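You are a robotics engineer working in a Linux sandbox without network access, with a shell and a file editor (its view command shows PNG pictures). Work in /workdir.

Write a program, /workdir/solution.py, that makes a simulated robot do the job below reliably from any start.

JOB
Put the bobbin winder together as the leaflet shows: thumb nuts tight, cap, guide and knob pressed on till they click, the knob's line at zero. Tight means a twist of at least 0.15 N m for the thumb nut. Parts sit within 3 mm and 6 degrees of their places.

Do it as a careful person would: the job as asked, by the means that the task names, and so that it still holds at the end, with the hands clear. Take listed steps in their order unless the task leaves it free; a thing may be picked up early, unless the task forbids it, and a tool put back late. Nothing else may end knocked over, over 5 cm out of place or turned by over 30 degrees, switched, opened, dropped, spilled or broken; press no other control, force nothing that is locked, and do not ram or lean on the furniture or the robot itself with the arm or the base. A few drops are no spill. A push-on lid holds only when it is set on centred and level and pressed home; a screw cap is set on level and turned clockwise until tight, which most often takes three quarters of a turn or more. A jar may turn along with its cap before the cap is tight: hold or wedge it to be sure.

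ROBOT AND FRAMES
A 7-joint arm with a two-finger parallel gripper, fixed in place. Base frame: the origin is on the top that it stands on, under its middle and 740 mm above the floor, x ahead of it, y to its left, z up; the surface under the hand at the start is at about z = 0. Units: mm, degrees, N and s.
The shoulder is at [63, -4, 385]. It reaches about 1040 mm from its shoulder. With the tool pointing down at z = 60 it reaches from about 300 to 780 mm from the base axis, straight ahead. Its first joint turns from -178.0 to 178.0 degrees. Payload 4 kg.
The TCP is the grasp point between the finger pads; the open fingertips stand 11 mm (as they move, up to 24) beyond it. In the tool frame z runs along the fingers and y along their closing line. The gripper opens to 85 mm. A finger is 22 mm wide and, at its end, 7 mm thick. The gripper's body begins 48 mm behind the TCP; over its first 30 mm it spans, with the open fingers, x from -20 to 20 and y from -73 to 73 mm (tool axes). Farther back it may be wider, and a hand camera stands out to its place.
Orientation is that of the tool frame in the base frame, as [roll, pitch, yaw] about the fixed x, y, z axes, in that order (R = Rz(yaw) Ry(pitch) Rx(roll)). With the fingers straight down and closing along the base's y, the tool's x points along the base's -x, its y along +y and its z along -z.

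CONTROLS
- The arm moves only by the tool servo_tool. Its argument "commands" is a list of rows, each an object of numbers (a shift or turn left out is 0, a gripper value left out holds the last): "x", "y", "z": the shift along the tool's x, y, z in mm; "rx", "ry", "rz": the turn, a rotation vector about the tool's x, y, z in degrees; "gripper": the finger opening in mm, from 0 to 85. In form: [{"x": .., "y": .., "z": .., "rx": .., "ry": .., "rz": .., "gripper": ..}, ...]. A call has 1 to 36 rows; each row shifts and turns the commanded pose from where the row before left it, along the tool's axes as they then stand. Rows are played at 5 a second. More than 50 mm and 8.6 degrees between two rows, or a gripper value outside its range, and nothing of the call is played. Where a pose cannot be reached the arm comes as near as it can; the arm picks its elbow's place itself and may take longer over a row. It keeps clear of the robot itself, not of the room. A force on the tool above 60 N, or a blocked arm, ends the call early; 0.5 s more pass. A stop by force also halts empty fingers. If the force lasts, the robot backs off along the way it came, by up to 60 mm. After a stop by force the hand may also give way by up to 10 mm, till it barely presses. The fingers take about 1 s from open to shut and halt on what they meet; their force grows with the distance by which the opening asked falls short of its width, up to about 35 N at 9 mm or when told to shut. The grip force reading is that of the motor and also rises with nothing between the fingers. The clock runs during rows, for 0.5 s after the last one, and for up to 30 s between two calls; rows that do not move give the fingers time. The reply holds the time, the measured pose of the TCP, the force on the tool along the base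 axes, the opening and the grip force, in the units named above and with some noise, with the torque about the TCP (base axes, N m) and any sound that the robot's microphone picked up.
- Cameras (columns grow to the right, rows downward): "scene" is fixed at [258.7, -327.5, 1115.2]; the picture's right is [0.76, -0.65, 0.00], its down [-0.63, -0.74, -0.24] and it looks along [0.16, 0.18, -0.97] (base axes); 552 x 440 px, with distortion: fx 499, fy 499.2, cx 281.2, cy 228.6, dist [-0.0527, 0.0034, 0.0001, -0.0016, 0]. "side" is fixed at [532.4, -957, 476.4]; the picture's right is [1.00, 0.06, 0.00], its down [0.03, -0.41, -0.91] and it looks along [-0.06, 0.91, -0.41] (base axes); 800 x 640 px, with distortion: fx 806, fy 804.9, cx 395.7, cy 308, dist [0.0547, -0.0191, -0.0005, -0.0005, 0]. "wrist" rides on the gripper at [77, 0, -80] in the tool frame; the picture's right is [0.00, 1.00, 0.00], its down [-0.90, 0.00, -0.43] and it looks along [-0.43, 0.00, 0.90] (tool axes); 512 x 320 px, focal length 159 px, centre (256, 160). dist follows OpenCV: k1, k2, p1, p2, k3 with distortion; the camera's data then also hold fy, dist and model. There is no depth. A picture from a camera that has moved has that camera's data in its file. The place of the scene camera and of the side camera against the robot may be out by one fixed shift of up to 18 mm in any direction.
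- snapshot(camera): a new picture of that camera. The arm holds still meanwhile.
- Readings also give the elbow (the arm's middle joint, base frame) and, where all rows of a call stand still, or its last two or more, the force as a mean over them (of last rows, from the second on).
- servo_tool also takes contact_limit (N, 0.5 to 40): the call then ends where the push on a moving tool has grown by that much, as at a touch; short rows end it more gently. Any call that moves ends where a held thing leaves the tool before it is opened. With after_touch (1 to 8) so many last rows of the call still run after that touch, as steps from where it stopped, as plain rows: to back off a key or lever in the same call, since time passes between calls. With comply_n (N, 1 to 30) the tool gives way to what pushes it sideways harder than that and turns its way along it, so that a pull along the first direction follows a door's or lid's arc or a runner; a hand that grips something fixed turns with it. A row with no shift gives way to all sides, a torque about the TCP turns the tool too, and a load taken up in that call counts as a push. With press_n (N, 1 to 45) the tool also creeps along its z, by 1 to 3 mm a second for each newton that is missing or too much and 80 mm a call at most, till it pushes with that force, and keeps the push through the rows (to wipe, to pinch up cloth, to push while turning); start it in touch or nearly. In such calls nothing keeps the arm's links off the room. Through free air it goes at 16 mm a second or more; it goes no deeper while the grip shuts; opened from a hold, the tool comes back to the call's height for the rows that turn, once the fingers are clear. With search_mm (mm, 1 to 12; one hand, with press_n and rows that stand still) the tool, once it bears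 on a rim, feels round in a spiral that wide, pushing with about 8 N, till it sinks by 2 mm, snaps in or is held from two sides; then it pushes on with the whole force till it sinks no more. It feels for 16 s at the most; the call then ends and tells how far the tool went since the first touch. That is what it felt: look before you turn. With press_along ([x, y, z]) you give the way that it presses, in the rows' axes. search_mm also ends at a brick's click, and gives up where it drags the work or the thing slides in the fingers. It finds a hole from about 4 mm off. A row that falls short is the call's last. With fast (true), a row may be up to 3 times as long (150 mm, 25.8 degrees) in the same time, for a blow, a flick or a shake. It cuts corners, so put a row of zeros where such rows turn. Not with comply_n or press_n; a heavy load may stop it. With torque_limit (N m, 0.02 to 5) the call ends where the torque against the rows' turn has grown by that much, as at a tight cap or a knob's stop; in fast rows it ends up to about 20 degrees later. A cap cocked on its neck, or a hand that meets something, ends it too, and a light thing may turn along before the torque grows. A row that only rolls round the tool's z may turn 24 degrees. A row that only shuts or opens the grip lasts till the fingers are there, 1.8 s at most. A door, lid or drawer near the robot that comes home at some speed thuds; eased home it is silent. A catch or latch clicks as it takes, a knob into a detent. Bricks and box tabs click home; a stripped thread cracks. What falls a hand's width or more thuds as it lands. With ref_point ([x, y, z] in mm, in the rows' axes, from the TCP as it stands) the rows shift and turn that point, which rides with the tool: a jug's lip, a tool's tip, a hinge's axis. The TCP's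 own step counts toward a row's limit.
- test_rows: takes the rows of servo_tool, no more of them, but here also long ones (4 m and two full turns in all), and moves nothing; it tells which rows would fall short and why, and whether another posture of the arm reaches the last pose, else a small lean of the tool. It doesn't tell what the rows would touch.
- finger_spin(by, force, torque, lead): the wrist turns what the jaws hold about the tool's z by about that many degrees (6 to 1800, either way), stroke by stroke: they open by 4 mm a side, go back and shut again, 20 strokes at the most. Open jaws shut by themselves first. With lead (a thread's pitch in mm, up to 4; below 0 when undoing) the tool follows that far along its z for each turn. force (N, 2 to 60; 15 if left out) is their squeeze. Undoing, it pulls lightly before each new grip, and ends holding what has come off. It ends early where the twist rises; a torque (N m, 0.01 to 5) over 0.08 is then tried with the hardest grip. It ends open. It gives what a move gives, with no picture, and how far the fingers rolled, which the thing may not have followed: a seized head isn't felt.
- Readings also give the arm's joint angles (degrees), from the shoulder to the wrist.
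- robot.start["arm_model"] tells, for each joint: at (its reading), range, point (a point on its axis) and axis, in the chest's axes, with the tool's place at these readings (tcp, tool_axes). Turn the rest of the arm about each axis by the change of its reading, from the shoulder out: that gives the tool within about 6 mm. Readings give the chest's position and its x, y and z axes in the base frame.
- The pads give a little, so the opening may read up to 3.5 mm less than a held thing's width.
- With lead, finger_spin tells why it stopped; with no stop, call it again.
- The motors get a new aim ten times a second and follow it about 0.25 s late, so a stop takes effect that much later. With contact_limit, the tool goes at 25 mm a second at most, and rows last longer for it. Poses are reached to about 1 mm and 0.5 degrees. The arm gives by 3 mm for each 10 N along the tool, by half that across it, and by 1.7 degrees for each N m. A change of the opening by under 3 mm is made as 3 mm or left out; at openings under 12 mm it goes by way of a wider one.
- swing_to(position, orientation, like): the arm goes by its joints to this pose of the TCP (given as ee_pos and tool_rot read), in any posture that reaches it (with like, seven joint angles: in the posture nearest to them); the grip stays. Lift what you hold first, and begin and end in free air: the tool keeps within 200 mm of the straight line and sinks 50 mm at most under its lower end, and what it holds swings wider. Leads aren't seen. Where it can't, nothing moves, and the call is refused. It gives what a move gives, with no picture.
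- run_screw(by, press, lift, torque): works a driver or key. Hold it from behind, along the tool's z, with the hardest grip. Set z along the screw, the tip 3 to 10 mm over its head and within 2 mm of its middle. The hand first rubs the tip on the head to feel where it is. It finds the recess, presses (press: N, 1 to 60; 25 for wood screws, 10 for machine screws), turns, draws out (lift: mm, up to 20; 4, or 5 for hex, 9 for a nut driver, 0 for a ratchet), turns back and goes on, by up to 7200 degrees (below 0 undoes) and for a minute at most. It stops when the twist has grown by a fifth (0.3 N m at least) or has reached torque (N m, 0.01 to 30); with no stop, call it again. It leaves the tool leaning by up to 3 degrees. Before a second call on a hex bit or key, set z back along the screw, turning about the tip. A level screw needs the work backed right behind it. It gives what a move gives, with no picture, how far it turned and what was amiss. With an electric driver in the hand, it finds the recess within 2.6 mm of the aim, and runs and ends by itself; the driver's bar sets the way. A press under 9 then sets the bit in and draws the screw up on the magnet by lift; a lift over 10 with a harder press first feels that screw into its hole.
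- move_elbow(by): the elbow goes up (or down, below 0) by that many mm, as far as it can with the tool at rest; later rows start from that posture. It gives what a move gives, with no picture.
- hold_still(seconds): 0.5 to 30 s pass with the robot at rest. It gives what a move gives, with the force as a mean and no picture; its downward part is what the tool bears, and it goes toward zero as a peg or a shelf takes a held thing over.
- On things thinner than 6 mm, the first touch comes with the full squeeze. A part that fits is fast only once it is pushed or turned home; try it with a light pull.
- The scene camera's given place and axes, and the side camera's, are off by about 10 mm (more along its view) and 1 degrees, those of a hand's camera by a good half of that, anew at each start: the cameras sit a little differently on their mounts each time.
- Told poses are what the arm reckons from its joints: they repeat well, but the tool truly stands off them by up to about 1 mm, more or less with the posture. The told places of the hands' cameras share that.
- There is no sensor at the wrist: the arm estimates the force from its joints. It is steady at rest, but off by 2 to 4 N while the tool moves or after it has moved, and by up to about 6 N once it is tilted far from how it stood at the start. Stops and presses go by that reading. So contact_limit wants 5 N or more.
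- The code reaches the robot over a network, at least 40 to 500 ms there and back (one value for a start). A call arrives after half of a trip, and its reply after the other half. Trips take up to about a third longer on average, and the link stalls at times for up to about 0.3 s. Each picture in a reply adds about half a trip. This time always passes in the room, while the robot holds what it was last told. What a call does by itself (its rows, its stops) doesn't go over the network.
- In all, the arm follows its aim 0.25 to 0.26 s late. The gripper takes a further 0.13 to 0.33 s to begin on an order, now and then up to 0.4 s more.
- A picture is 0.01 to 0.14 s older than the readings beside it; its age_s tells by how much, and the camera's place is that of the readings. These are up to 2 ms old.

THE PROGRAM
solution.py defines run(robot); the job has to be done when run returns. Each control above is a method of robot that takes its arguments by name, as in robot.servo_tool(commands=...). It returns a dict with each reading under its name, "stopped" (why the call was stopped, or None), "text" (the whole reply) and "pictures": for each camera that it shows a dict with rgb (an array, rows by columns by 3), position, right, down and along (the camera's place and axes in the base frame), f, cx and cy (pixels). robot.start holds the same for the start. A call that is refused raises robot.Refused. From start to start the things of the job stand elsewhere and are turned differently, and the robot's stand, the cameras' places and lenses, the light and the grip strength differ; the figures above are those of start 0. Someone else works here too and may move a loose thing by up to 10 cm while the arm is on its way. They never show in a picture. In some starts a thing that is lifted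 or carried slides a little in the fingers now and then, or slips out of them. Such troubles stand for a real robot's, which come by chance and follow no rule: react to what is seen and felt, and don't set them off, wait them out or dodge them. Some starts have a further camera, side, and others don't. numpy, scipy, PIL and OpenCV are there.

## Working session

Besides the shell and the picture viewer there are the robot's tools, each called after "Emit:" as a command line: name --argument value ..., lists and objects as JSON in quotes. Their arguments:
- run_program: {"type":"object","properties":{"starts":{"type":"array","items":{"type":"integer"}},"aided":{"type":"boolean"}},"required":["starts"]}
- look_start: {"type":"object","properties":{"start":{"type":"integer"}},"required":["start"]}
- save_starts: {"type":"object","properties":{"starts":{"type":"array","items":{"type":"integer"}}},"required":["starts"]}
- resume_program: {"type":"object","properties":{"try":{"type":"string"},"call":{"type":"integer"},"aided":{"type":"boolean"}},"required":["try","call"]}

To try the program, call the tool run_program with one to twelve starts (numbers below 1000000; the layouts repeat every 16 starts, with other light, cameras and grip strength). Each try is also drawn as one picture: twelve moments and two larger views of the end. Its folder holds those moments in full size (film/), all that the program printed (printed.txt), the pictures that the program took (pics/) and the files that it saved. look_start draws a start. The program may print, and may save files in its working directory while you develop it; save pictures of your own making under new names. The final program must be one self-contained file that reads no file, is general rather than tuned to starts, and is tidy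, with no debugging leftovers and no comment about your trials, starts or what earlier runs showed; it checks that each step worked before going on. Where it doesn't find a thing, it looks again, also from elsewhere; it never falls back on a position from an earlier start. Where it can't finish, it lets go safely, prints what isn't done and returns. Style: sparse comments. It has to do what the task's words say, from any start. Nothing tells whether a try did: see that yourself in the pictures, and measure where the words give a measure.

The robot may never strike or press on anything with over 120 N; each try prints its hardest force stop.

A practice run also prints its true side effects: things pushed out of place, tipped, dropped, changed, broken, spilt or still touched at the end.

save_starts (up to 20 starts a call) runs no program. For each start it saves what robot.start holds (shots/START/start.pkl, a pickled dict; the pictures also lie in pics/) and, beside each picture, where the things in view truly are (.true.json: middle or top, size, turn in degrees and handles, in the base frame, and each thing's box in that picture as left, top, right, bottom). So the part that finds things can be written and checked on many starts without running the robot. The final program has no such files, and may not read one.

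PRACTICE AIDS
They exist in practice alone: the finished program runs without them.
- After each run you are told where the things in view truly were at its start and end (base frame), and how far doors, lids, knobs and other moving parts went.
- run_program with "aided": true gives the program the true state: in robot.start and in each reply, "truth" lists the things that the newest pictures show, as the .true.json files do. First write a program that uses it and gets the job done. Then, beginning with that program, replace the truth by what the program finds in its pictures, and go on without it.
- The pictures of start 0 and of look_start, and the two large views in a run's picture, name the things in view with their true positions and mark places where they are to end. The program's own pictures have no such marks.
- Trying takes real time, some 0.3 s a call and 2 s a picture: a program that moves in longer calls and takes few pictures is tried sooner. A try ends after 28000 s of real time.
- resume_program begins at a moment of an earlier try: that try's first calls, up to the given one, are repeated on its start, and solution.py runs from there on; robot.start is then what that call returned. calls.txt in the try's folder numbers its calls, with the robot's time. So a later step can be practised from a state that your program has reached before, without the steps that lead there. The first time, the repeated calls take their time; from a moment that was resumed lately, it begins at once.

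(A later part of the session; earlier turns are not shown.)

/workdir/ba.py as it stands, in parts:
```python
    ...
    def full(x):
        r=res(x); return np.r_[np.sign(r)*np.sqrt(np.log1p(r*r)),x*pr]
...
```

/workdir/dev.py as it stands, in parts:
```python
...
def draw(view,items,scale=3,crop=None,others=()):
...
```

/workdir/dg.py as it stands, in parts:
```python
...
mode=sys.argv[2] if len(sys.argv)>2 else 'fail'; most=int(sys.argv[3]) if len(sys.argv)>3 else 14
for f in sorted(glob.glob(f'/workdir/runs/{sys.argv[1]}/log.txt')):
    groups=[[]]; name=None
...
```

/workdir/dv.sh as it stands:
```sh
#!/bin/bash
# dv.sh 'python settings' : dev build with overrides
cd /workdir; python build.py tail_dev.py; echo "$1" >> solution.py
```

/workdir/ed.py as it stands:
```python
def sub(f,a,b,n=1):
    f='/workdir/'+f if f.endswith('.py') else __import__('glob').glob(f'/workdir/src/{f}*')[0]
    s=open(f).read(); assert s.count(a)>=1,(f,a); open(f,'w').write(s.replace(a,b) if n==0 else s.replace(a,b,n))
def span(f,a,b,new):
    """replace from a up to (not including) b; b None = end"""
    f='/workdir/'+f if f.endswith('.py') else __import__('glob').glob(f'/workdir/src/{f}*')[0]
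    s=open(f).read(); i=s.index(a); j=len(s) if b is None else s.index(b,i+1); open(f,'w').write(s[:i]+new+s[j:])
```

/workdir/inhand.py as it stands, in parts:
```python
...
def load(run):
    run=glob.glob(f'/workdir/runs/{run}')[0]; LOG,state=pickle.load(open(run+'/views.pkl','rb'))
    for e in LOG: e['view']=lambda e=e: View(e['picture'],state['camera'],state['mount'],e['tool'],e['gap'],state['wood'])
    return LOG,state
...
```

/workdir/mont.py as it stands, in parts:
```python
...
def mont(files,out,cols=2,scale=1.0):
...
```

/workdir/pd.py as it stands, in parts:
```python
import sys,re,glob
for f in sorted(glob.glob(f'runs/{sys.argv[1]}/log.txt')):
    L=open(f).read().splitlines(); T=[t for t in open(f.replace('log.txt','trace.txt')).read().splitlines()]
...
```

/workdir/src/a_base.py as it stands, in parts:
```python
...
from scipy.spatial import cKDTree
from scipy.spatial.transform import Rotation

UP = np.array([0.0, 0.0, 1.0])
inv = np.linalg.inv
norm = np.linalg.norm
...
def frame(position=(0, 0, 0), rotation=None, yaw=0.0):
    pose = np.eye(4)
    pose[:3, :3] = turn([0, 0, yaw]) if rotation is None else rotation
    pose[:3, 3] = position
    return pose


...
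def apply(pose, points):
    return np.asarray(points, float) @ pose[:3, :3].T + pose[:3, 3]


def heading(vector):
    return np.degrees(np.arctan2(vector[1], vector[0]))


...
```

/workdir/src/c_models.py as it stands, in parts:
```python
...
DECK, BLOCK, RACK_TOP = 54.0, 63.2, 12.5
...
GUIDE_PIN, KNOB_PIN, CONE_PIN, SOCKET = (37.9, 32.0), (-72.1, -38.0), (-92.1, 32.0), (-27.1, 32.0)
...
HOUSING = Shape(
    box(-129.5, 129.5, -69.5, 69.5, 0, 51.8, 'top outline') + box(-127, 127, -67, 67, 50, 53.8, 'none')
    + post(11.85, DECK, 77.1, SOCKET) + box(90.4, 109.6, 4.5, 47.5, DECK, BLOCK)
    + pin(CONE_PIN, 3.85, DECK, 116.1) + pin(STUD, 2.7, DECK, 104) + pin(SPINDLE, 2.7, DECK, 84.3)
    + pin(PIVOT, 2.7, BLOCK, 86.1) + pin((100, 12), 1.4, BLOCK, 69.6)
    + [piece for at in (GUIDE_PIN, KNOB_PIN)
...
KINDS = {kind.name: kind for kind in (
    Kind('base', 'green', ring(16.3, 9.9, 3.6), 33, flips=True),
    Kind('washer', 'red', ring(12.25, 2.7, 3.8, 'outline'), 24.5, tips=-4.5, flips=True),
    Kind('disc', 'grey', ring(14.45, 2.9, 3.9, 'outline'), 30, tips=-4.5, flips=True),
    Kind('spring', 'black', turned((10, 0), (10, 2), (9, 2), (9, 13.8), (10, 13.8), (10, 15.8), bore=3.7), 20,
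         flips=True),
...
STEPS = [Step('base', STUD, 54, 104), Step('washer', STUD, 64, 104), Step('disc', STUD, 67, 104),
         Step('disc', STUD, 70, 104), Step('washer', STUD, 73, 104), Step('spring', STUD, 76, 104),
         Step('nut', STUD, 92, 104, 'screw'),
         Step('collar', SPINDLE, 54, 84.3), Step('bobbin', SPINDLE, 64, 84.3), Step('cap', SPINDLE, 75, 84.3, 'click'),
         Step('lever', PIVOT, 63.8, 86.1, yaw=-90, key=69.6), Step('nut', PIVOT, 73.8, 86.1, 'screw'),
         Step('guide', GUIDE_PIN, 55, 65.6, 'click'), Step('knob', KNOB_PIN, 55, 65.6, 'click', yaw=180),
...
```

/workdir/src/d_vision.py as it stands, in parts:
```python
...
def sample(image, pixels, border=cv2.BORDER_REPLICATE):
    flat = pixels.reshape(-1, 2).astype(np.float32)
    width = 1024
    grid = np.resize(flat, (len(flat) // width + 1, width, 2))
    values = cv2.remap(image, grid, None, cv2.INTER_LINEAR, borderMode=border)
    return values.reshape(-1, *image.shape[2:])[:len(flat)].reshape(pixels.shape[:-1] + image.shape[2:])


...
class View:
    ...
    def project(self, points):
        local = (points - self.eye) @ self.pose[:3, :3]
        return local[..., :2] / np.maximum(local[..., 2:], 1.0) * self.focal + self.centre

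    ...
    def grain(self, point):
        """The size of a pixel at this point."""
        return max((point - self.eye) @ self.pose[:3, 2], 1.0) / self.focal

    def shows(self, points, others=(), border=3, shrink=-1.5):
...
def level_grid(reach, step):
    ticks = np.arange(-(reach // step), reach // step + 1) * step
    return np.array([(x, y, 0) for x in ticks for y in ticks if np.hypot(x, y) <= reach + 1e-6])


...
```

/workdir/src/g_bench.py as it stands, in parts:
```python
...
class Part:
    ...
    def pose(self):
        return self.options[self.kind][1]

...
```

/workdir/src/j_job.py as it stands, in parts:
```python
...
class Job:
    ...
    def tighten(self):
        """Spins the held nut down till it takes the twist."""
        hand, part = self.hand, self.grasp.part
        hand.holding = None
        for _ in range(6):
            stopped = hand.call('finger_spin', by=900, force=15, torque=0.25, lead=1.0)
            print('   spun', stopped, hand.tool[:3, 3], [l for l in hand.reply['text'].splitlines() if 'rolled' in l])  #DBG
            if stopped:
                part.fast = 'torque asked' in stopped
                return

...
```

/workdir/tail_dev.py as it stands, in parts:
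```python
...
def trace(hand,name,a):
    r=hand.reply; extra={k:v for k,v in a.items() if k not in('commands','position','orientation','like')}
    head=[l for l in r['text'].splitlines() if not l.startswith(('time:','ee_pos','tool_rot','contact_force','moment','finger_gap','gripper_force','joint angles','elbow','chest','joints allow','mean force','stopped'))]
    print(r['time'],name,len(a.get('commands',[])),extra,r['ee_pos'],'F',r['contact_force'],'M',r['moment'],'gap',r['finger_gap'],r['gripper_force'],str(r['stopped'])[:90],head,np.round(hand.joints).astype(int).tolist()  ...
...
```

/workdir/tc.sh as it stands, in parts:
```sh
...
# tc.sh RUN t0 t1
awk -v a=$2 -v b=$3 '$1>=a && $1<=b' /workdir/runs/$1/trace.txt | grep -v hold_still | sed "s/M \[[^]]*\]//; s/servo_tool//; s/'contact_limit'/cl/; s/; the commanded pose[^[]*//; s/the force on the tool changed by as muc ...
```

View /workdir/v/a.png

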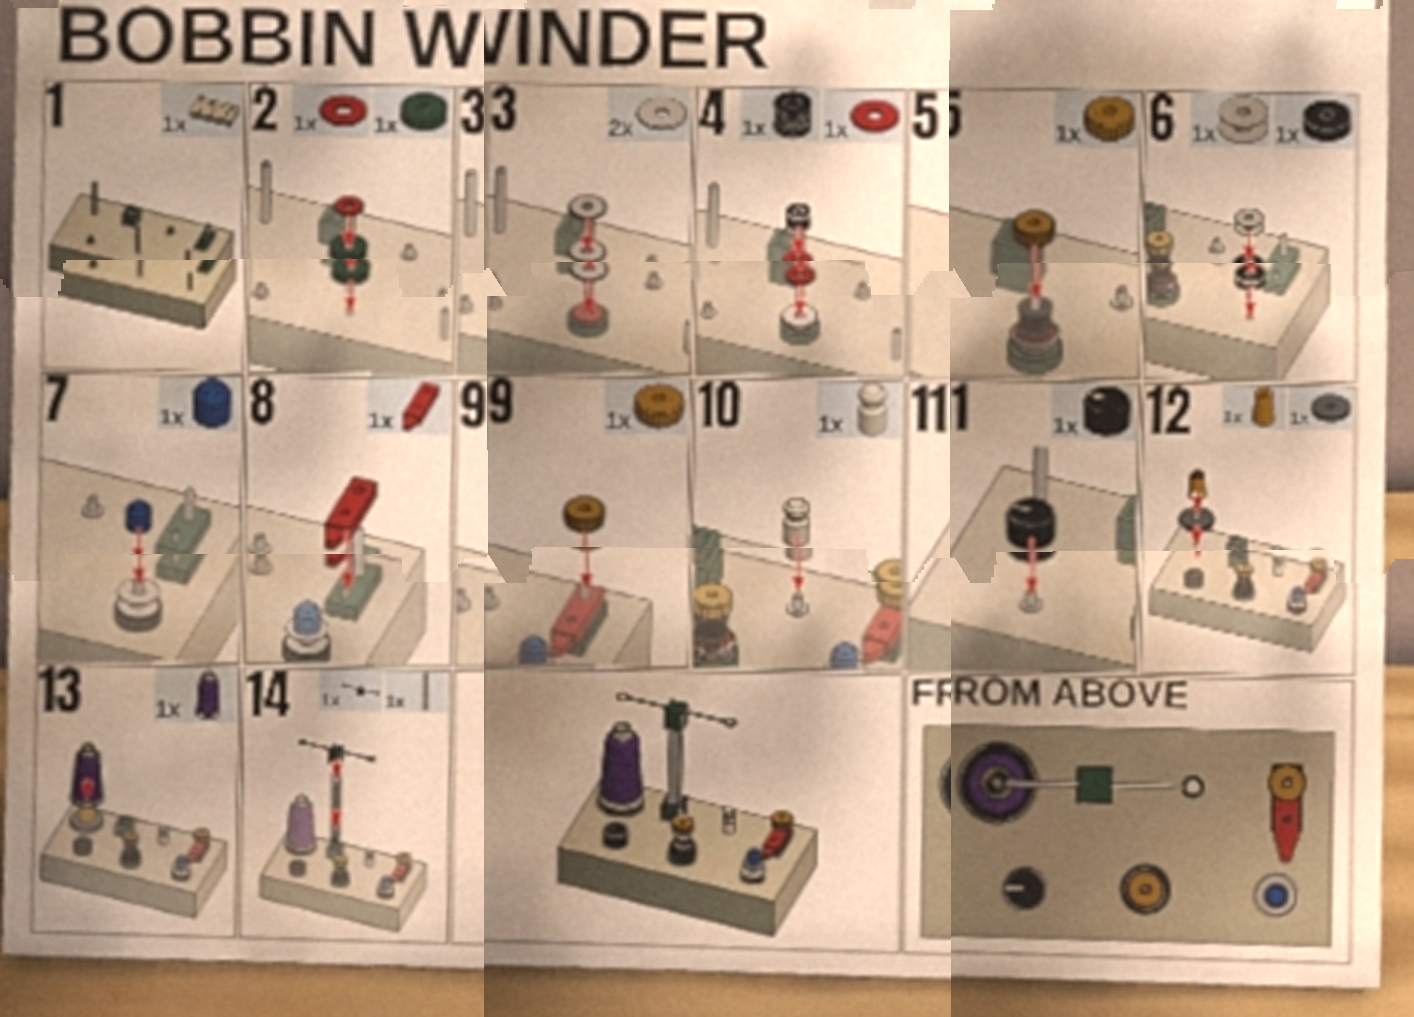

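View /workdir/v/b.png

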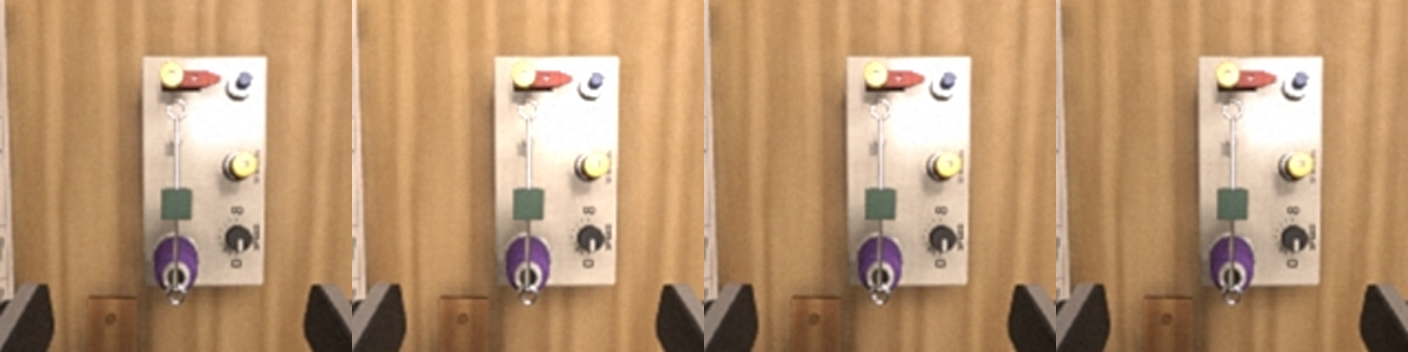

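```bash
cd /workdir && cat inhand.py | head -20; cat > kn.py <<'EOF'
"""kn.py RUNGLOB: the knob from the closest later view, rectified in the housing's frame; clicks and torque stops"""
from inhand import *
import re
ims=[]
for f in sorted(glob.glob(f'/workdir/runs/{sys.argv[1]}')):
    L,S=load(f.split('/')[-1]); H=S['housing']; top=apply(H,[*KNOB_PIN,72.6])
    others=[(KINDS[k].shape,H@p) for k,p in S['mounted'] if k!='knob']
    V=[e['view']() for e in L if e['step']>=14 and norm(e['tool'][:3,3]-top)<260]
    V=[v for v in V if v.shows(top+level_grid(14,7),others,shrink=0).all()]
    v=min(V,key=lambda v:v.grain(top)*norm(v.eye-top)/(v.eye-top)[2])
    x,y=np.meshgrid(np.arange(-36,36,.3),np.arange(26,-26,-.3)); z=np.where(np.hypot(x,y)<15,72.6,DECK)
    im=sample(v.rgb,v.project(apply(H,np.stack([x+KNOB_PIN[0],y+KNOB_PIN[1],z],-1))))
    A=np.arange(150,210,.5); r=np.arange(4,12,.5)
    prof=sample(v.light,v.project(apply(H,np.stack([KNOB_PIN[0]+np.outer(np.cos(np.radians(A)),r),KNOB_PIN[1]+np.outer(np.sin(np.radians(A)),r),np.full((len(A),len(r)),72.6)],-1)))).mean(1)
    w=np.maximum(prof-(prof.max()+prof.min())/2,0); ang=(A@w)/w.sum()-180
    T=open(f+'/trace.txt').read(); log=open(f+'/log.txt').read()
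    ticks=re.findall(r'knob t.*?tick \S+ \[.*?\] (\S+)',log,re.S)
    print(f.split('/')[-1],'knob line',round(ang,1),'fit',ticks[-1:],'clicks',len(re.findall(r'press \d+ True',log)),'tight',log.count('torque asked'))
    im=np.clip(im[...,::-1],0,255).astype(np.uint8).copy(); cv2.putText(im,f[-3:],(3,14),0,.5,(0,0,255),1); ims.append(im)
while len(ims)%4: ims.append(ims[0]*0)
cv2.imwrite('/workdir/v/a.png',np.vstack([np.hstack(ims[i:i+4]) for i in range(0,len(ims),4)]))
EOF
OMP_NUM_THREADS=1 timeout 550 python kn.py '02[78]*'
```

```text
from dev import *
import sys
def load(run):
    run=glob.glob(f'/workdir/runs/{run}')[0]; LOG,state=pickle.load(open(run+'/views.pkl','rb'))
    for e in LOG: e['view']=lambda e=e: View(e['picture'],state['camera'],state['mount'],e['tool'],e['gap'],state['wood'])
    return LOG,state
if __name__=='__main__':
    LOG,state=load(sys.argv[1]); rows=[]
    for step in map(int,sys.argv[2].split(',')):
        idx=[i for i,e in enumerate(LOG) if e['step']==step and e['hold'] is not None][:3]; kind=STEPS[step].kind
        hold=LOG[idx[0]]['hold']; ims=[]
        v=LOG[idx[0]-1]['view'](); c=apply(v.tool@hold,kind.centre)-4*v.tool[:3,2]*-1
        ims.append(draw(v,[],5,(c,28)))
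        for k,i in enumerate(idx):
            v=LOG[i]['view'](); c=apply(v.tool@hold,kind.centre)
            if k==0: ims.append(draw(v,[],5,(c,28)))
            ims.append(draw(v,[(kind.shape,v.tool@hold)],5,(c,28)))
        rows+=ims+[ims[0]*0]*(5-len(ims))
    mont(rows,'v/show.png',5)
027_start100 knob line 2.9 fit ['0.8'] clicks 3 tight 2
027_start101 knob line 4.7 fit ['1.0'] clicks 3 tight 2
027_start102 knob line -2.7 fit ['0.5'] clicks 3 tight 2
027_start103 knob line -3.1 fit ['0.2'] clicks 3 tight 2
027_start104 knob line -3.5 fit ['0.9'] clicks 3 tight 2
027_start105 knob line 8.5 fit ['1.7'] clicks 3 tight 2
027_start106 knob line 4.0 fit ['0.4'] clicks 3 tight 2
027_start107 knob line -2.6 fit ['1.1'] clicks 3 tight 2
028_start108 knob line -1.3 fit ['0.4'] clicks 3 tight 2
028_start109 knob line -5.8 fit ['1.2'] clicks 3 tight 2
028_start110 knob line 4.0 fit ['0.4'] clicks 3 tight 2
028_start111 knob line 11.7 fit ['0.3'] clicks 3 tight 2
028_start112 knob line 2.0 fit ['2.2'] clicks 3 tight 2
028_start113 knob line 9.6 fit ['1.0'] clicks 3 tight 2
028_start114 knob line -9.9 fit ['1.0'] clicks 3 tight 2
028_start115 knob line 4.1 fit ['0.2'] clicks 3 tight 2
```

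View /workdir/v/a.png

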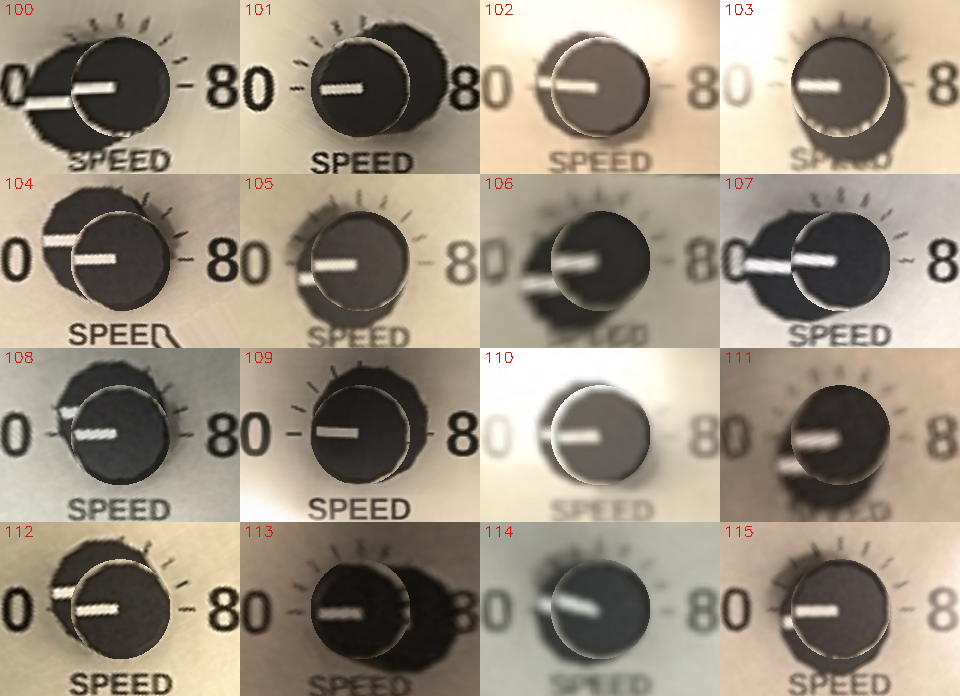

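```bash
cd /workdir && cat > kn.py <<'EOF'
"""kn.py RUNGLOB [show]: direction of the knob's line in the later views; clicks and torque stops"""
from inhand import *
import re
ims=[]
for f in sorted(glob.glob(f'/workdir/runs/{sys.argv[1]}')):
    L,S=load(f.split('/')[-1]); H=S['housing']; top=apply(H,[*KNOB_PIN,72.6])
    others=[(KINDS[k].shape,H@p) for k,p in S['mounted'] if k!='knob']
    V=[(e,e['view']()) for e in L if e['step']>=13 and norm(e['tool'][:3,3]-top)<200]
    t13=max(e['time'] for e in L if e['step']==13)
    V=[(e,v) for e,v in V if (e['step']>13 or e['time']>=t13) and v.shows(top+level_grid(14,7),[(e_k.shape,v.tool@e['hold']) for e_k in [STEPS[min(e['step'],18)].kind] if e['hold'] is not None],shrink=0).all()]
    V=sorted(V,key=lambda ev:ev[1].grain(top)*norm(ev[1].eye-top)/(ev[1].eye-top)[2])[:6]; out=[]
    for e,v in V:
        x,y=np.meshgrid(np.arange(-16,16,.2),np.arange(16,-16,-.2))
        im=sample(v.rgb,v.project(apply(H,np.stack([x+KNOB_PIN[0],y+KNOB_PIN[1],0*x+72.6],-1)))); g=im.mean(-1)
        zone=(x>-11)&(x<-2.5)&(abs(y)<5); w=np.maximum(g-(g[zone].max()+np.percentile(g[zone],20))/2,0)*zone
        cols=w.sum(0)>0
        if cols.sum()>25 and np.median(g[np.hypot(x,y)<11])<0.7*g[zone].max():
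            yc=(w*y).sum(0)[cols]/w.sum(0)[cols]; out.append(f"{np.degrees(np.arctan(np.polyfit(x[0][cols],yc,1)[0])):.1f}@{v.grain(top):.1f}")
        ims.append(np.clip(im[...,::-1],0,255).astype(np.uint8))
    ims+=[ims[0]*0]*(6-len(V))
    log=open(f+'/log.txt').read()
    print(f.split('/')[-1],'line',' '.join(out),'clicks',len(re.findall(r'press \d+ True',log)),'tight',log.count('torque asked'))
cv2.imwrite('/workdir/v/a.png',np.vstack([np.hstack(ims[i:i+6]) for i in range(0,len(ims),6)]))
EOF
OMP_NUM_THREADS=1 timeout 550 python kn.py '02[78]*'; OMP_NUM_THREADS=1 python kn.py '028_start11[1-4]' >/dev/null
```

```text
027_start100 line 3.9@1.1 4.4@1.1 1.1@0.8 2.6@1.2 0.3@0.8 3.4@1.1 clicks 3 tight 2
027_start101 line 2.6@0.8 3.0@0.9 3.2@0.9 2.2@0.8 2.1@1.1 3.7@1.0 clicks 3 tight 2
027_start102 line -3.2@1.1 -4.7@1.0 -2.3@1.3 -3.9@1.3 -4.4@1.2 -6.9@1.3 clicks 3 tight 2
027_start103 line -1.5@0.9 -1.8@1.0 -0.7@1.1 -1.8@1.1 -1.7@1.1 -0.7@1.2 clicks 3 tight 2
027_start104 line 1.6@0.7 1.4@0.7 1.7@0.9 2.1@0.9 2.5@1.0 3.0@1.2 clicks 3 tight 2
027_start105 line 1.4@0.9 1.2@1.0 1.0@1.2 1.6@1.3 1.4@1.3 -0.1@1.3 clicks 3 tight 2
027_start106 line 0.1@1.2 1.8@1.5 0.3@1.7 2.2@1.8 0.1@1.6 1.6@1.8 clicks 3 tight 2
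027_start107 line -4.1@0.8 -3.9@1.0 -4.4@1.1 -3.5@1.0 -3.3@1.2 -4.2@1.0 clicks 3 tight 2
028_start108 line 1.6@0.9 1.6@0.9 2.6@0.9 2.3@1.1 1.7@1.1 2.0@1.3 clicks 3 tight 2
028_start109 line -1.6@0.5 -2.5@0.9 -2.2@0.8 -2.7@0.9 -4.5@1.0 -2.5@0.9 clicks 3 tight 2
028_start110 line 2.6@1.2 1.8@1.2 2.3@0.8 0.9@1.1 2.0@1.4 0.7@1.2 clicks 3 tight 2
028_start111 line 4.0@1.0 2.4@1.4 3.2@1.5 4.0@1.5 2.5@1.5 3.6@1.7 clicks 3 tight 2
028_start112 line 3.1@0.9 3.4@0.9 1.5@1.1 3.8@1.2 3.7@1.2 3.4@1.3 clicks 3 tight 2
028_start113 line 0.3@1.2 1.8@1.0 0.9@1.0 0.6@0.8 0.3@1.1 0.6@1.1 clicks 3 tight 2
028_start114 line -14.9@1.3 -14.6@1.5 -14.4@1.2 -14.7@1.2 -15.6@1.6 -14.4@1.3 clicks 3 tight 2
028_start115 line 0.6@0.8 0.4@0.8 0.5@0.8 0.1@1.1 0.6@1.1 0.6@1.2 clicks 3 tight 2
```

View /workdir/v/a.png

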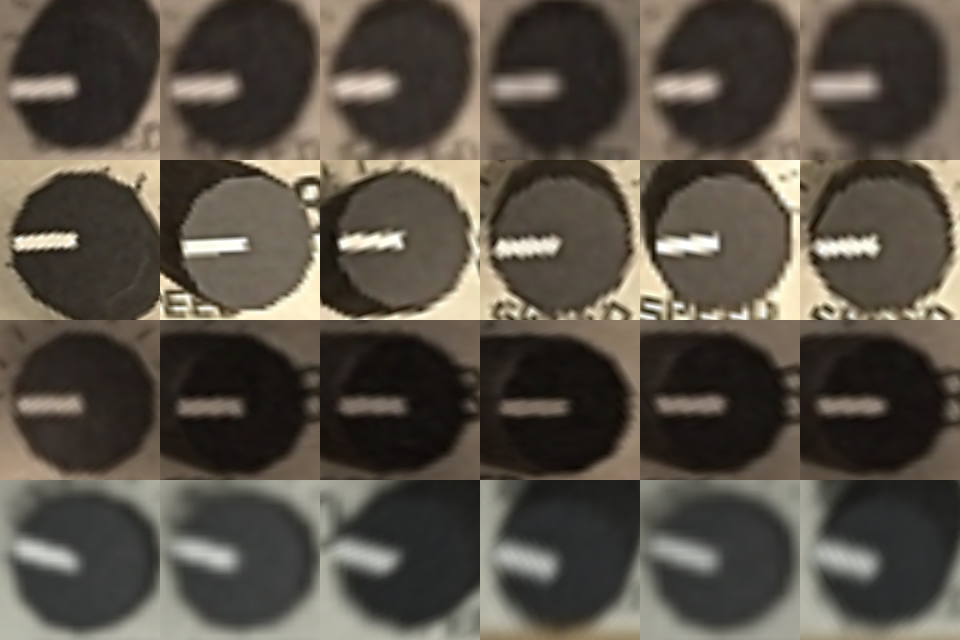

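```bash
cd /workdir && grep -A16 "^knob t" runs/028_start114/log.txt | cut -c1-150 | grep -v track; cat > t40.py <<'EOF'
from inhand import *
ims=[]
for run in ('028_start114','027_start107','027_start102'):
    L,S=load(run); E=[e for e in L if e['step']==13]
    log=open(glob.glob('runs/'+run)[0]+'/log.txt').read(); import re
    c=np.array(re.findall(r'knob t .*?\[(.*?)\]',log)[0].split(),float)
    for i,e in enumerate(E[:6]):
        v=e['view']()
        if e['hold'] is not None: ims.append(draw(v,[(KINDS['knob'].shape,v.tool@e['hold'])][:0],4,(apply(v.tool@e['hold'],[0,0,12]),28)))
        else: ims.append(draw(v,[],4,(c if i<2 else apply(S['housing'],[*KNOB_PIN,66]),28)))
mont(ims,'v/a.png',6)
EOF
python t40.py
```

```text
knob t 1308.0 nothing [211. 141.   8.] lean 0.0 tilt -30.0 cost 0.8 
   review {'spring': 0.23, 'collar': 0.33, 'bobbin': 0.08, 'guide': 0.2, 'knob': 0.79} [211.1 140.3   8.2]
   near 0.81 [-0.2  0.2 -0.4] -0.2 
   measure 0.87 [-0.3  0.1 -0.2 -0. ] | 0.87 [-0.3  0.1 -0.4 -0. ]  
   measure 0.92 [-0.3  0.  -0.2  0.1] | 0.93 [-0.2  0.  -0.3  0.8]  
   measure 0.77 [-0.3  0.  -0.2 -0. ] | 0.78 [-0.2  0.1 -0.3 -0. ]  
   enter 0.0  -5.8 off [-0.5 -0.3] F [-0.8, -0.6, -0.7]
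   press 20 True 52.1
   on pin 0.81 [ 0.  -0.  -0.3] | 0.78 [-0.1  0.2 -0.4] 5.0 True 
   tick 0.8 [ 0.  -0.  -0.3] 1.0
pad t 1357.8 nothing [519. -14.   4.] lean 0.0 tilt -10.0 cost 0.2 
   review {'pad': 0.73} [519.  -14.4   4. ]
   near 0.59 [-0.3 -0.2  0. ] -0.2 
   measure 0.62 [0.5 0.3 0.3 0.3] | 0.73 [0.2 0.1 0.9 0.9]  
```

View /workdir/v/a.png

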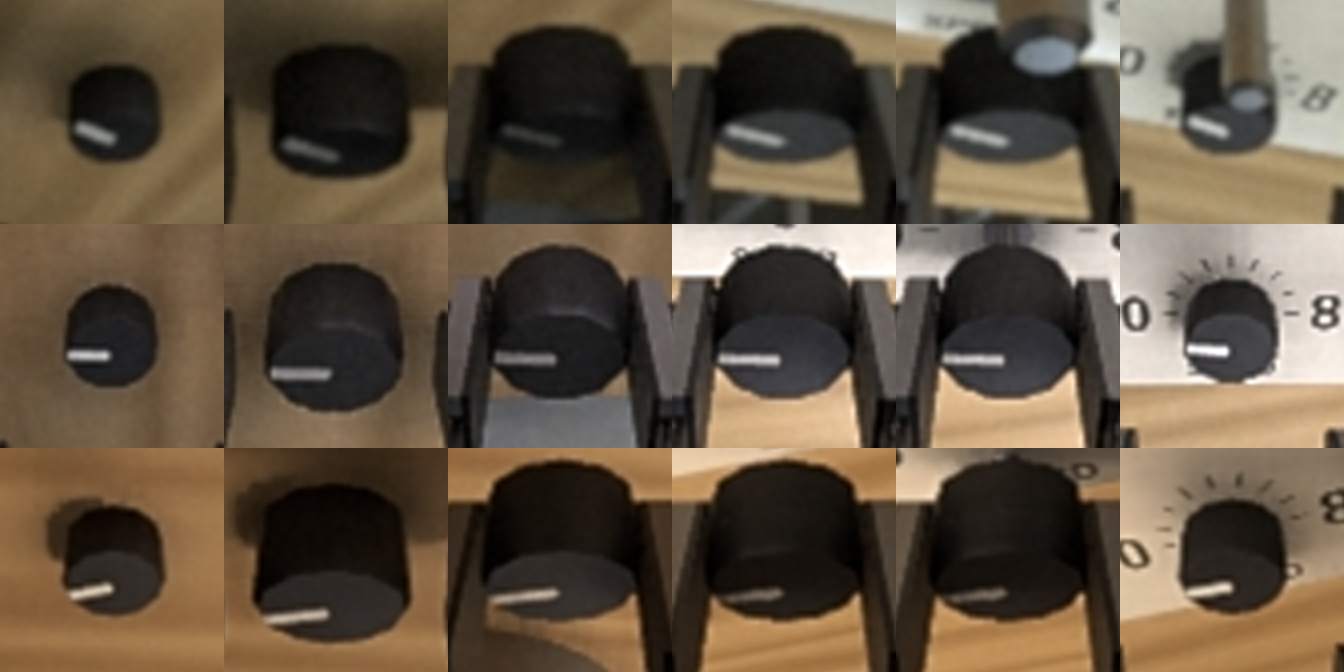

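```bash
cd /workdir && cat >> src/e_finding.py <<'EOF'


def by_its_line(views, pose, others=()):
    """The knob's pose, turned to where the line on its top points; None if no view shows that line."""
    ahead, across = np.meshgrid(np.arange(2.5, 10.6, 0.5), np.arange(-4, 4.1, 0.25))
    strip = np.dstack([ahead, across, np.full_like(ahead, 17.8)])
    turns, weights = [], []
    for view in views:
        def light(yaw):
            return sample(view.light, view.project(apply(pose @ frame(yaw=yaw), strip)))

        def ridge(values):
            profile = np.percentile(values, 20, axis=1)
            return (profile[10:-10] - np.maximum(values[:-20].mean(1), values[20:].mean(1))).max() / (profile.max() + 10)

        yaw, eye = max(range(0, 360, 3), key=lambda yaw: ridge(light(yaw))), apply(inv(pose), view.eye) - 17.8 * UP
        if eye[2] < 0.25 * norm(eye) or ridge(light(yaw)) < 0.12:
            continue
        for _ in range(3):
            values = light(yaw)
            bright = np.maximum(values - 0.6 * values.max(0) - 0.4 * np.percentile(values, 20), 0) + 1e-6
            yaw += np.degrees(np.arctan(np.polyfit(ahead[0], (bright * across).sum(0) / bright.sum(0), 1)[0]))
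        if view.shows(apply(pose @ frame(yaw=yaw), strip[16]), others, shrink=-0.5).all():
            turns.append(np.exp(1j * np.radians(yaw)))
            weights.append((eye[2] / norm(eye) / view.grain(pose[:3, 3])) ** 2)
    return pose @ frame(yaw=np.angle(np.dot(weights, turns), deg=True)) if turns else None
EOF
./dv.sh 'TRIES=24'; cat dev.py | head -12; cat > t41.py <<'EOF'
from inhand import *
K=KINDS['knob']
for f in sorted(glob.glob('runs/02[78]*')):
    L,S=load(f.split('/')[-1]); H=S['housing']; seat=H@STEPS[13].seat; out=[]
    E=[e for e in L if e['step']==13]; held=[e for e in E if e['hold'] is not None]
    last=held[-1]['hold']
    for e in held[-3:]:
        v=e['view'](); p=by_its_line([v],v.tool@e['hold'],[(HOUSING,H)])
        out.append('  -- ' if p is None else f"{heading((inv(v.tool@last)@p)[:,0]):5.1f}")
    out.append('|'); top=apply(seat,[0,0,17.8])
    for e in [E[-1]]+[e for e in L if e['step']>13 and norm(e['tool'][:3,3]-top)<170][:9]:
        v=e['view'](); others=[(HOUSING,H)]+[(KINDS[k].shape,H@p) for k,p in S['mounted'][:e['step']] if k!='knob']+([(STEPS[e['step']].kind.shape,v.tool@e['hold'])] if e['hold'] is not None else [])
        p=by_its_line([v],seat,others); out.append('  -- ' if p is None else f"{heading((inv(seat)@p)[:,0]):5.1f}")
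    print(f[-3:],*out)
EOF
OMP_NUM_THREADS=1 timeout 550 python t41.py
```

```text
2426 lines
import glob,pickle
import numpy as np, cv2
np.set_printoptions(precision=2,suppress=True,linewidth=200)
def source(): return '\n\n'.join(open(f).read() for f in sorted(glob.glob('/workdir/src/*.py')))
exec(compile(source(),'lib','exec'))
from mont import mont
def draw(view,items,scale=3,crop=None,others=()):
    im=cv2.resize(view.rgb[...,::-1].astype(np.uint8),None,fx=scale,fy=scale,interpolation=cv2.INTER_CUBIC)
    for shape,pose in items:
        o=Outline(view,shape,pose,others,1.5)
        if not len(o.points): continue
        t,w=o.find(pose,1); m=abs(o.misses(pose,t))
100   --    --    --  | -11.2   3.3   4.7   2.1   3.9   4.4  -1.6   --    0.1   3.2
101   1.0   1.2   1.5 |   1.6   2.8   2.5   2.0   3.1   3.6   0.9   3.3   3.0   2.3
102  -5.1  -5.2  -5.1 |  -2.5   --    --   -3.8  -4.5  -3.5  -2.8  -4.3  -2.7  -4.0
103  -3.3  -5.9  -5.2 |  -0.9  -2.4  -1.7  -0.8  -1.5  -1.8  -1.8  -2.2  -1.5  -2.2
104   --    --    --  |   6.8   1.4   1.5   2.4   2.1   1.9  -0.5   2.1   1.8  -2.1
105   1.3   1.2   1.3 |   1.3   --    --    0.2  -3.3   0.8   1.2   --    1.9   4.2
106   0.4   0.5   1.0 |   0.2   --    --   -8.2  -1.4   --    --    0.5   1.3   -- 
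107  -1.2  -1.6  -1.3 |  -6.6  -2.0  -2.4  -0.9  -0.7  -3.5  -4.7  -3.7  -4.1  -3.1
108   2.6   3.6   2.9 |   1.5   --    --    --    2.6   1.7   2.4   1.6   2.4   2.6
109  -3.0  -2.9  -3.1 |  -2.7  -3.3  -2.6  -1.1  -2.8  -2.4  -2.5  -2.5  -1.8  -4.2
110   1.3   3.1   3.1 |   1.8   --    --    2.1  -0.9   1.8   1.0   1.0   2.4   1.6
111   2.9   2.4   2.2 |   1.6   --    --    --    3.2   --    2.7   2.4  -3.1   4.1
112   4.8   1.3   1.3 |   1.9   --    --    --    --    --    --    --    3.1   3.5
113  -0.4  -1.0  -0.5 |   0.4   0.5   0.6   0.6   0.5  -2.7  -0.3   0.4   0.6   1.8
114 -17.2 -15.9 -16.5 | -14.9 -14.9 -15.0 -16.1 -14.7 -25.8 -15.9 -15.7   --  -16.8
115   0.0   0.2   0.2 |   0.1  -0.5   0.3   0.8   2.9   0.3   --    0.3   0.7   0.6
```

```bash
cd /workdir && python - <<'EOF'
from ed import *
span('e',"def by_its_line(",None,'''def line_turn(view, top):
    """How the bright line on the knob's top is turned against that face's frame, and its contrast."""
    ahead, across = np.meshgrid(np.arange(2.5, 10.1, 0.5), np.arange(-5, 5.1, 0.25))

    def strip(yaw, side=0.0):
        """The brightness along a radius, and how each row stands out from those 2.5 mm to its sides."""
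        points = apply(top @ frame(yaw=yaw), np.dstack([ahead, across + side, 0 * ahead]))
        values = sample(view.light, view.project(points))
        ridge = np.percentile(values[10:-10] - np.maximum(values[:-20], values[20:]), 25, axis=1)
        return values, ridge / (values[10:-10].mean(1) + 10)

    yaw = max(range(0, 360, 3), key=lambda yaw: strip(yaw)[1].max())
    side = across[10 + strip(yaw)[1].argmax(), 0]
    for _ in range(4):
        values = strip(yaw, side)[0][11:-11]
        bright = np.maximum(values - 0.5 * values[5:-5].max(0) - 0.5 * np.percentile(values, 10), 0) + 1e-6
        slope, offset = siegelslopes((bright * across[11:-11]).sum(0) / bright.sum(0), ahead[0])
        yaw, side = yaw + np.degrees(np.arctan(slope)), side + offset
    return yaw, strip(yaw, side)[1][10]


def by_its_line(views, pose, others=()):
    """The knob's pose, turned to where its line points; None if no view shows that line."""
    top, total = pose @ frame(17.8 * UP), 0
    for view in views:
        eye = apply(inv(top), view.eye)
        yaw, contrast = line_turn(view, top)
        line = apply(top @ frame(yaw=yaw), [[x, 0, 0] for x in (2, 5, 8, 11)])
        if eye[2] > 0.25 * norm(eye) and contrast > 0.15 and view.shows(line, others).all():
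            total += np.exp(1j * np.radians(yaw)) * (contrast * eye[2] / norm(eye) / view.grain(top[:3, 3])) ** 2
    return pose @ frame(yaw=np.angle(total, deg=True)) if total else None
''')
sub('a',"from scipy.spatial.transform import Rotation\n","from scipy.spatial.transform import Rotation\nfrom scipy.stats import siegelslopes\n")
EOF
OMP_NUM_THREADS=1 timeout 550 python t41.py; grep -h "^knob t" runs/02[78]*/log.txt | cut -c1-90
```

```text
100   --    --    --  | -15.1   3.5   4.1   2.3   3.0   4.1   2.5   --    1.8   2.1
101   0.6   1.1   1.9 |   5.9   2.8   2.6   2.0   2.9   2.3   0.8   3.2   2.7   4.1
102  -5.2  -5.6  -4.8 |  -2.0   --    --   -3.0  -2.5  -4.2  -2.6  -4.4  -2.4  -3.8
103  -3.5  -4.8  -3.9 |  -1.0  -2.2  -2.1  -0.6  -2.5  -2.0  -2.8  -3.7  -1.4  -3.5
104   --    --    --  |   7.8   1.4   1.6   2.8   1.8   1.9  -0.2   3.6   1.4  -3.5
105   1.3   1.3   1.4 |   1.2   --    --   -1.6  -2.0   1.1   6.7   --   -3.0   3.6
106  -0.2  -0.3   0.2 |   0.2   --    --    --    --    --    --    --    1.5   -- 
107  -1.0  -1.0  -0.7 |  -7.2  -0.9  -2.7  -3.7  -0.9  -3.7  -4.4  -4.0  -4.5  -4.5
108   2.5   3.4   2.4 |   1.4   --    --    --    2.5   1.8   2.2   1.5   1.7   3.0
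109  -2.6  -2.2  -3.1 |  -1.7  -3.2  -2.5  -1.3  -2.8  -2.5  -2.0  -2.2  -1.7  -4.4
110   1.1   3.1   3.1 |   1.3   --    --    2.0  -0.3   2.2   1.6   1.1   2.4   2.3
111   2.6   0.7   1.1 |   1.3   --    --    --    3.8   --    2.9   3.3   --    3.6
112   1.0   1.6   1.2 |   2.4   --    --    --    --    --    --    --    2.7   3.3
113  -0.3  -1.1  -0.5 |   0.2   0.8  -0.4   0.8   1.1  -2.4  -0.3   0.4   0.9   3.0
114 -17.3 -16.0 -16.2 | -14.2 -14.7 -15.2 -15.8 -15.0   --  -16.6 -15.6   --  -17.9
115   0.3   0.3   0.3 |   0.4  -1.0   0.1   0.8   1.7  -2.5   --    0.1   0.9   0.8
knob t 1107.1 nothing [177. 232.   8.] lean 0.0 tilt -40.0 cost 1.0 
knob t 1455.7 nothing [108. 302.   8.] lean 0.0 tilt 0.0 cost 0.6 
knob t 1694.7 nothing [253. 191.   8.] lean 0.0 tilt -20.0 cost 0.4 
knob t 1547.8 nothing [987. 258.   8.] lean 0.0 tilt 60.0 cost 2.9 stage
knob t 1596.8 nothing [240. 420.   8.] lean 0.0 tilt 0.0 cost 0.2 
knob t 1324.7 nothing [137.  66.   8.] lean 0.0 tilt -40.0 cost 0.8 
knob t 1476.9 nothing [239. 163.   8.] lean 0.0 tilt 30.0 cost 0.6 
knob t 2137.8 nothing [369. 396.   8.] lean 0.0 tilt 50.0 cost 1.4 
knob t 1322.2 nothing [ 19. 366.   8.] lean 0.0 tilt -10.0 cost 0.8 
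knob t 1215.7 nothing [-55. 228.   8.] lean 0.0 tilt 60.0 cost 1.8 stage
knob t 1284.2 nothing [420. 390.   8.] lean 0.0 tilt 0.0 cost 0.0 
knob t 1346.1 nothing [148.  22.   8.] lean 0.0 tilt -30.0 cost 1.7 
knob t 1324.5 nothing [367.  74.   8.] lean 0.0 tilt 10.0 cost 0.5 
knob t 1472.2 nothing [221. -10.   8.] lean 0.0 tilt -30.0 cost 0.6 
knob t 1525.9 nothing [ 35. 298.   8.] lean 0.0 tilt 0.0 cost 0.5 
knob t 1532.8 nothing [153.  71.   8.] lean 0.0 tilt 30.0 cost 0.8 
knob t 1308.0 nothing [211. 141.   8.] lean 0.0 tilt -30.0 cost 0.8 
knob t 1140.3 nothing [254.  84.   8.] lean 0.0 tilt 30.0 cost 0.6 
```

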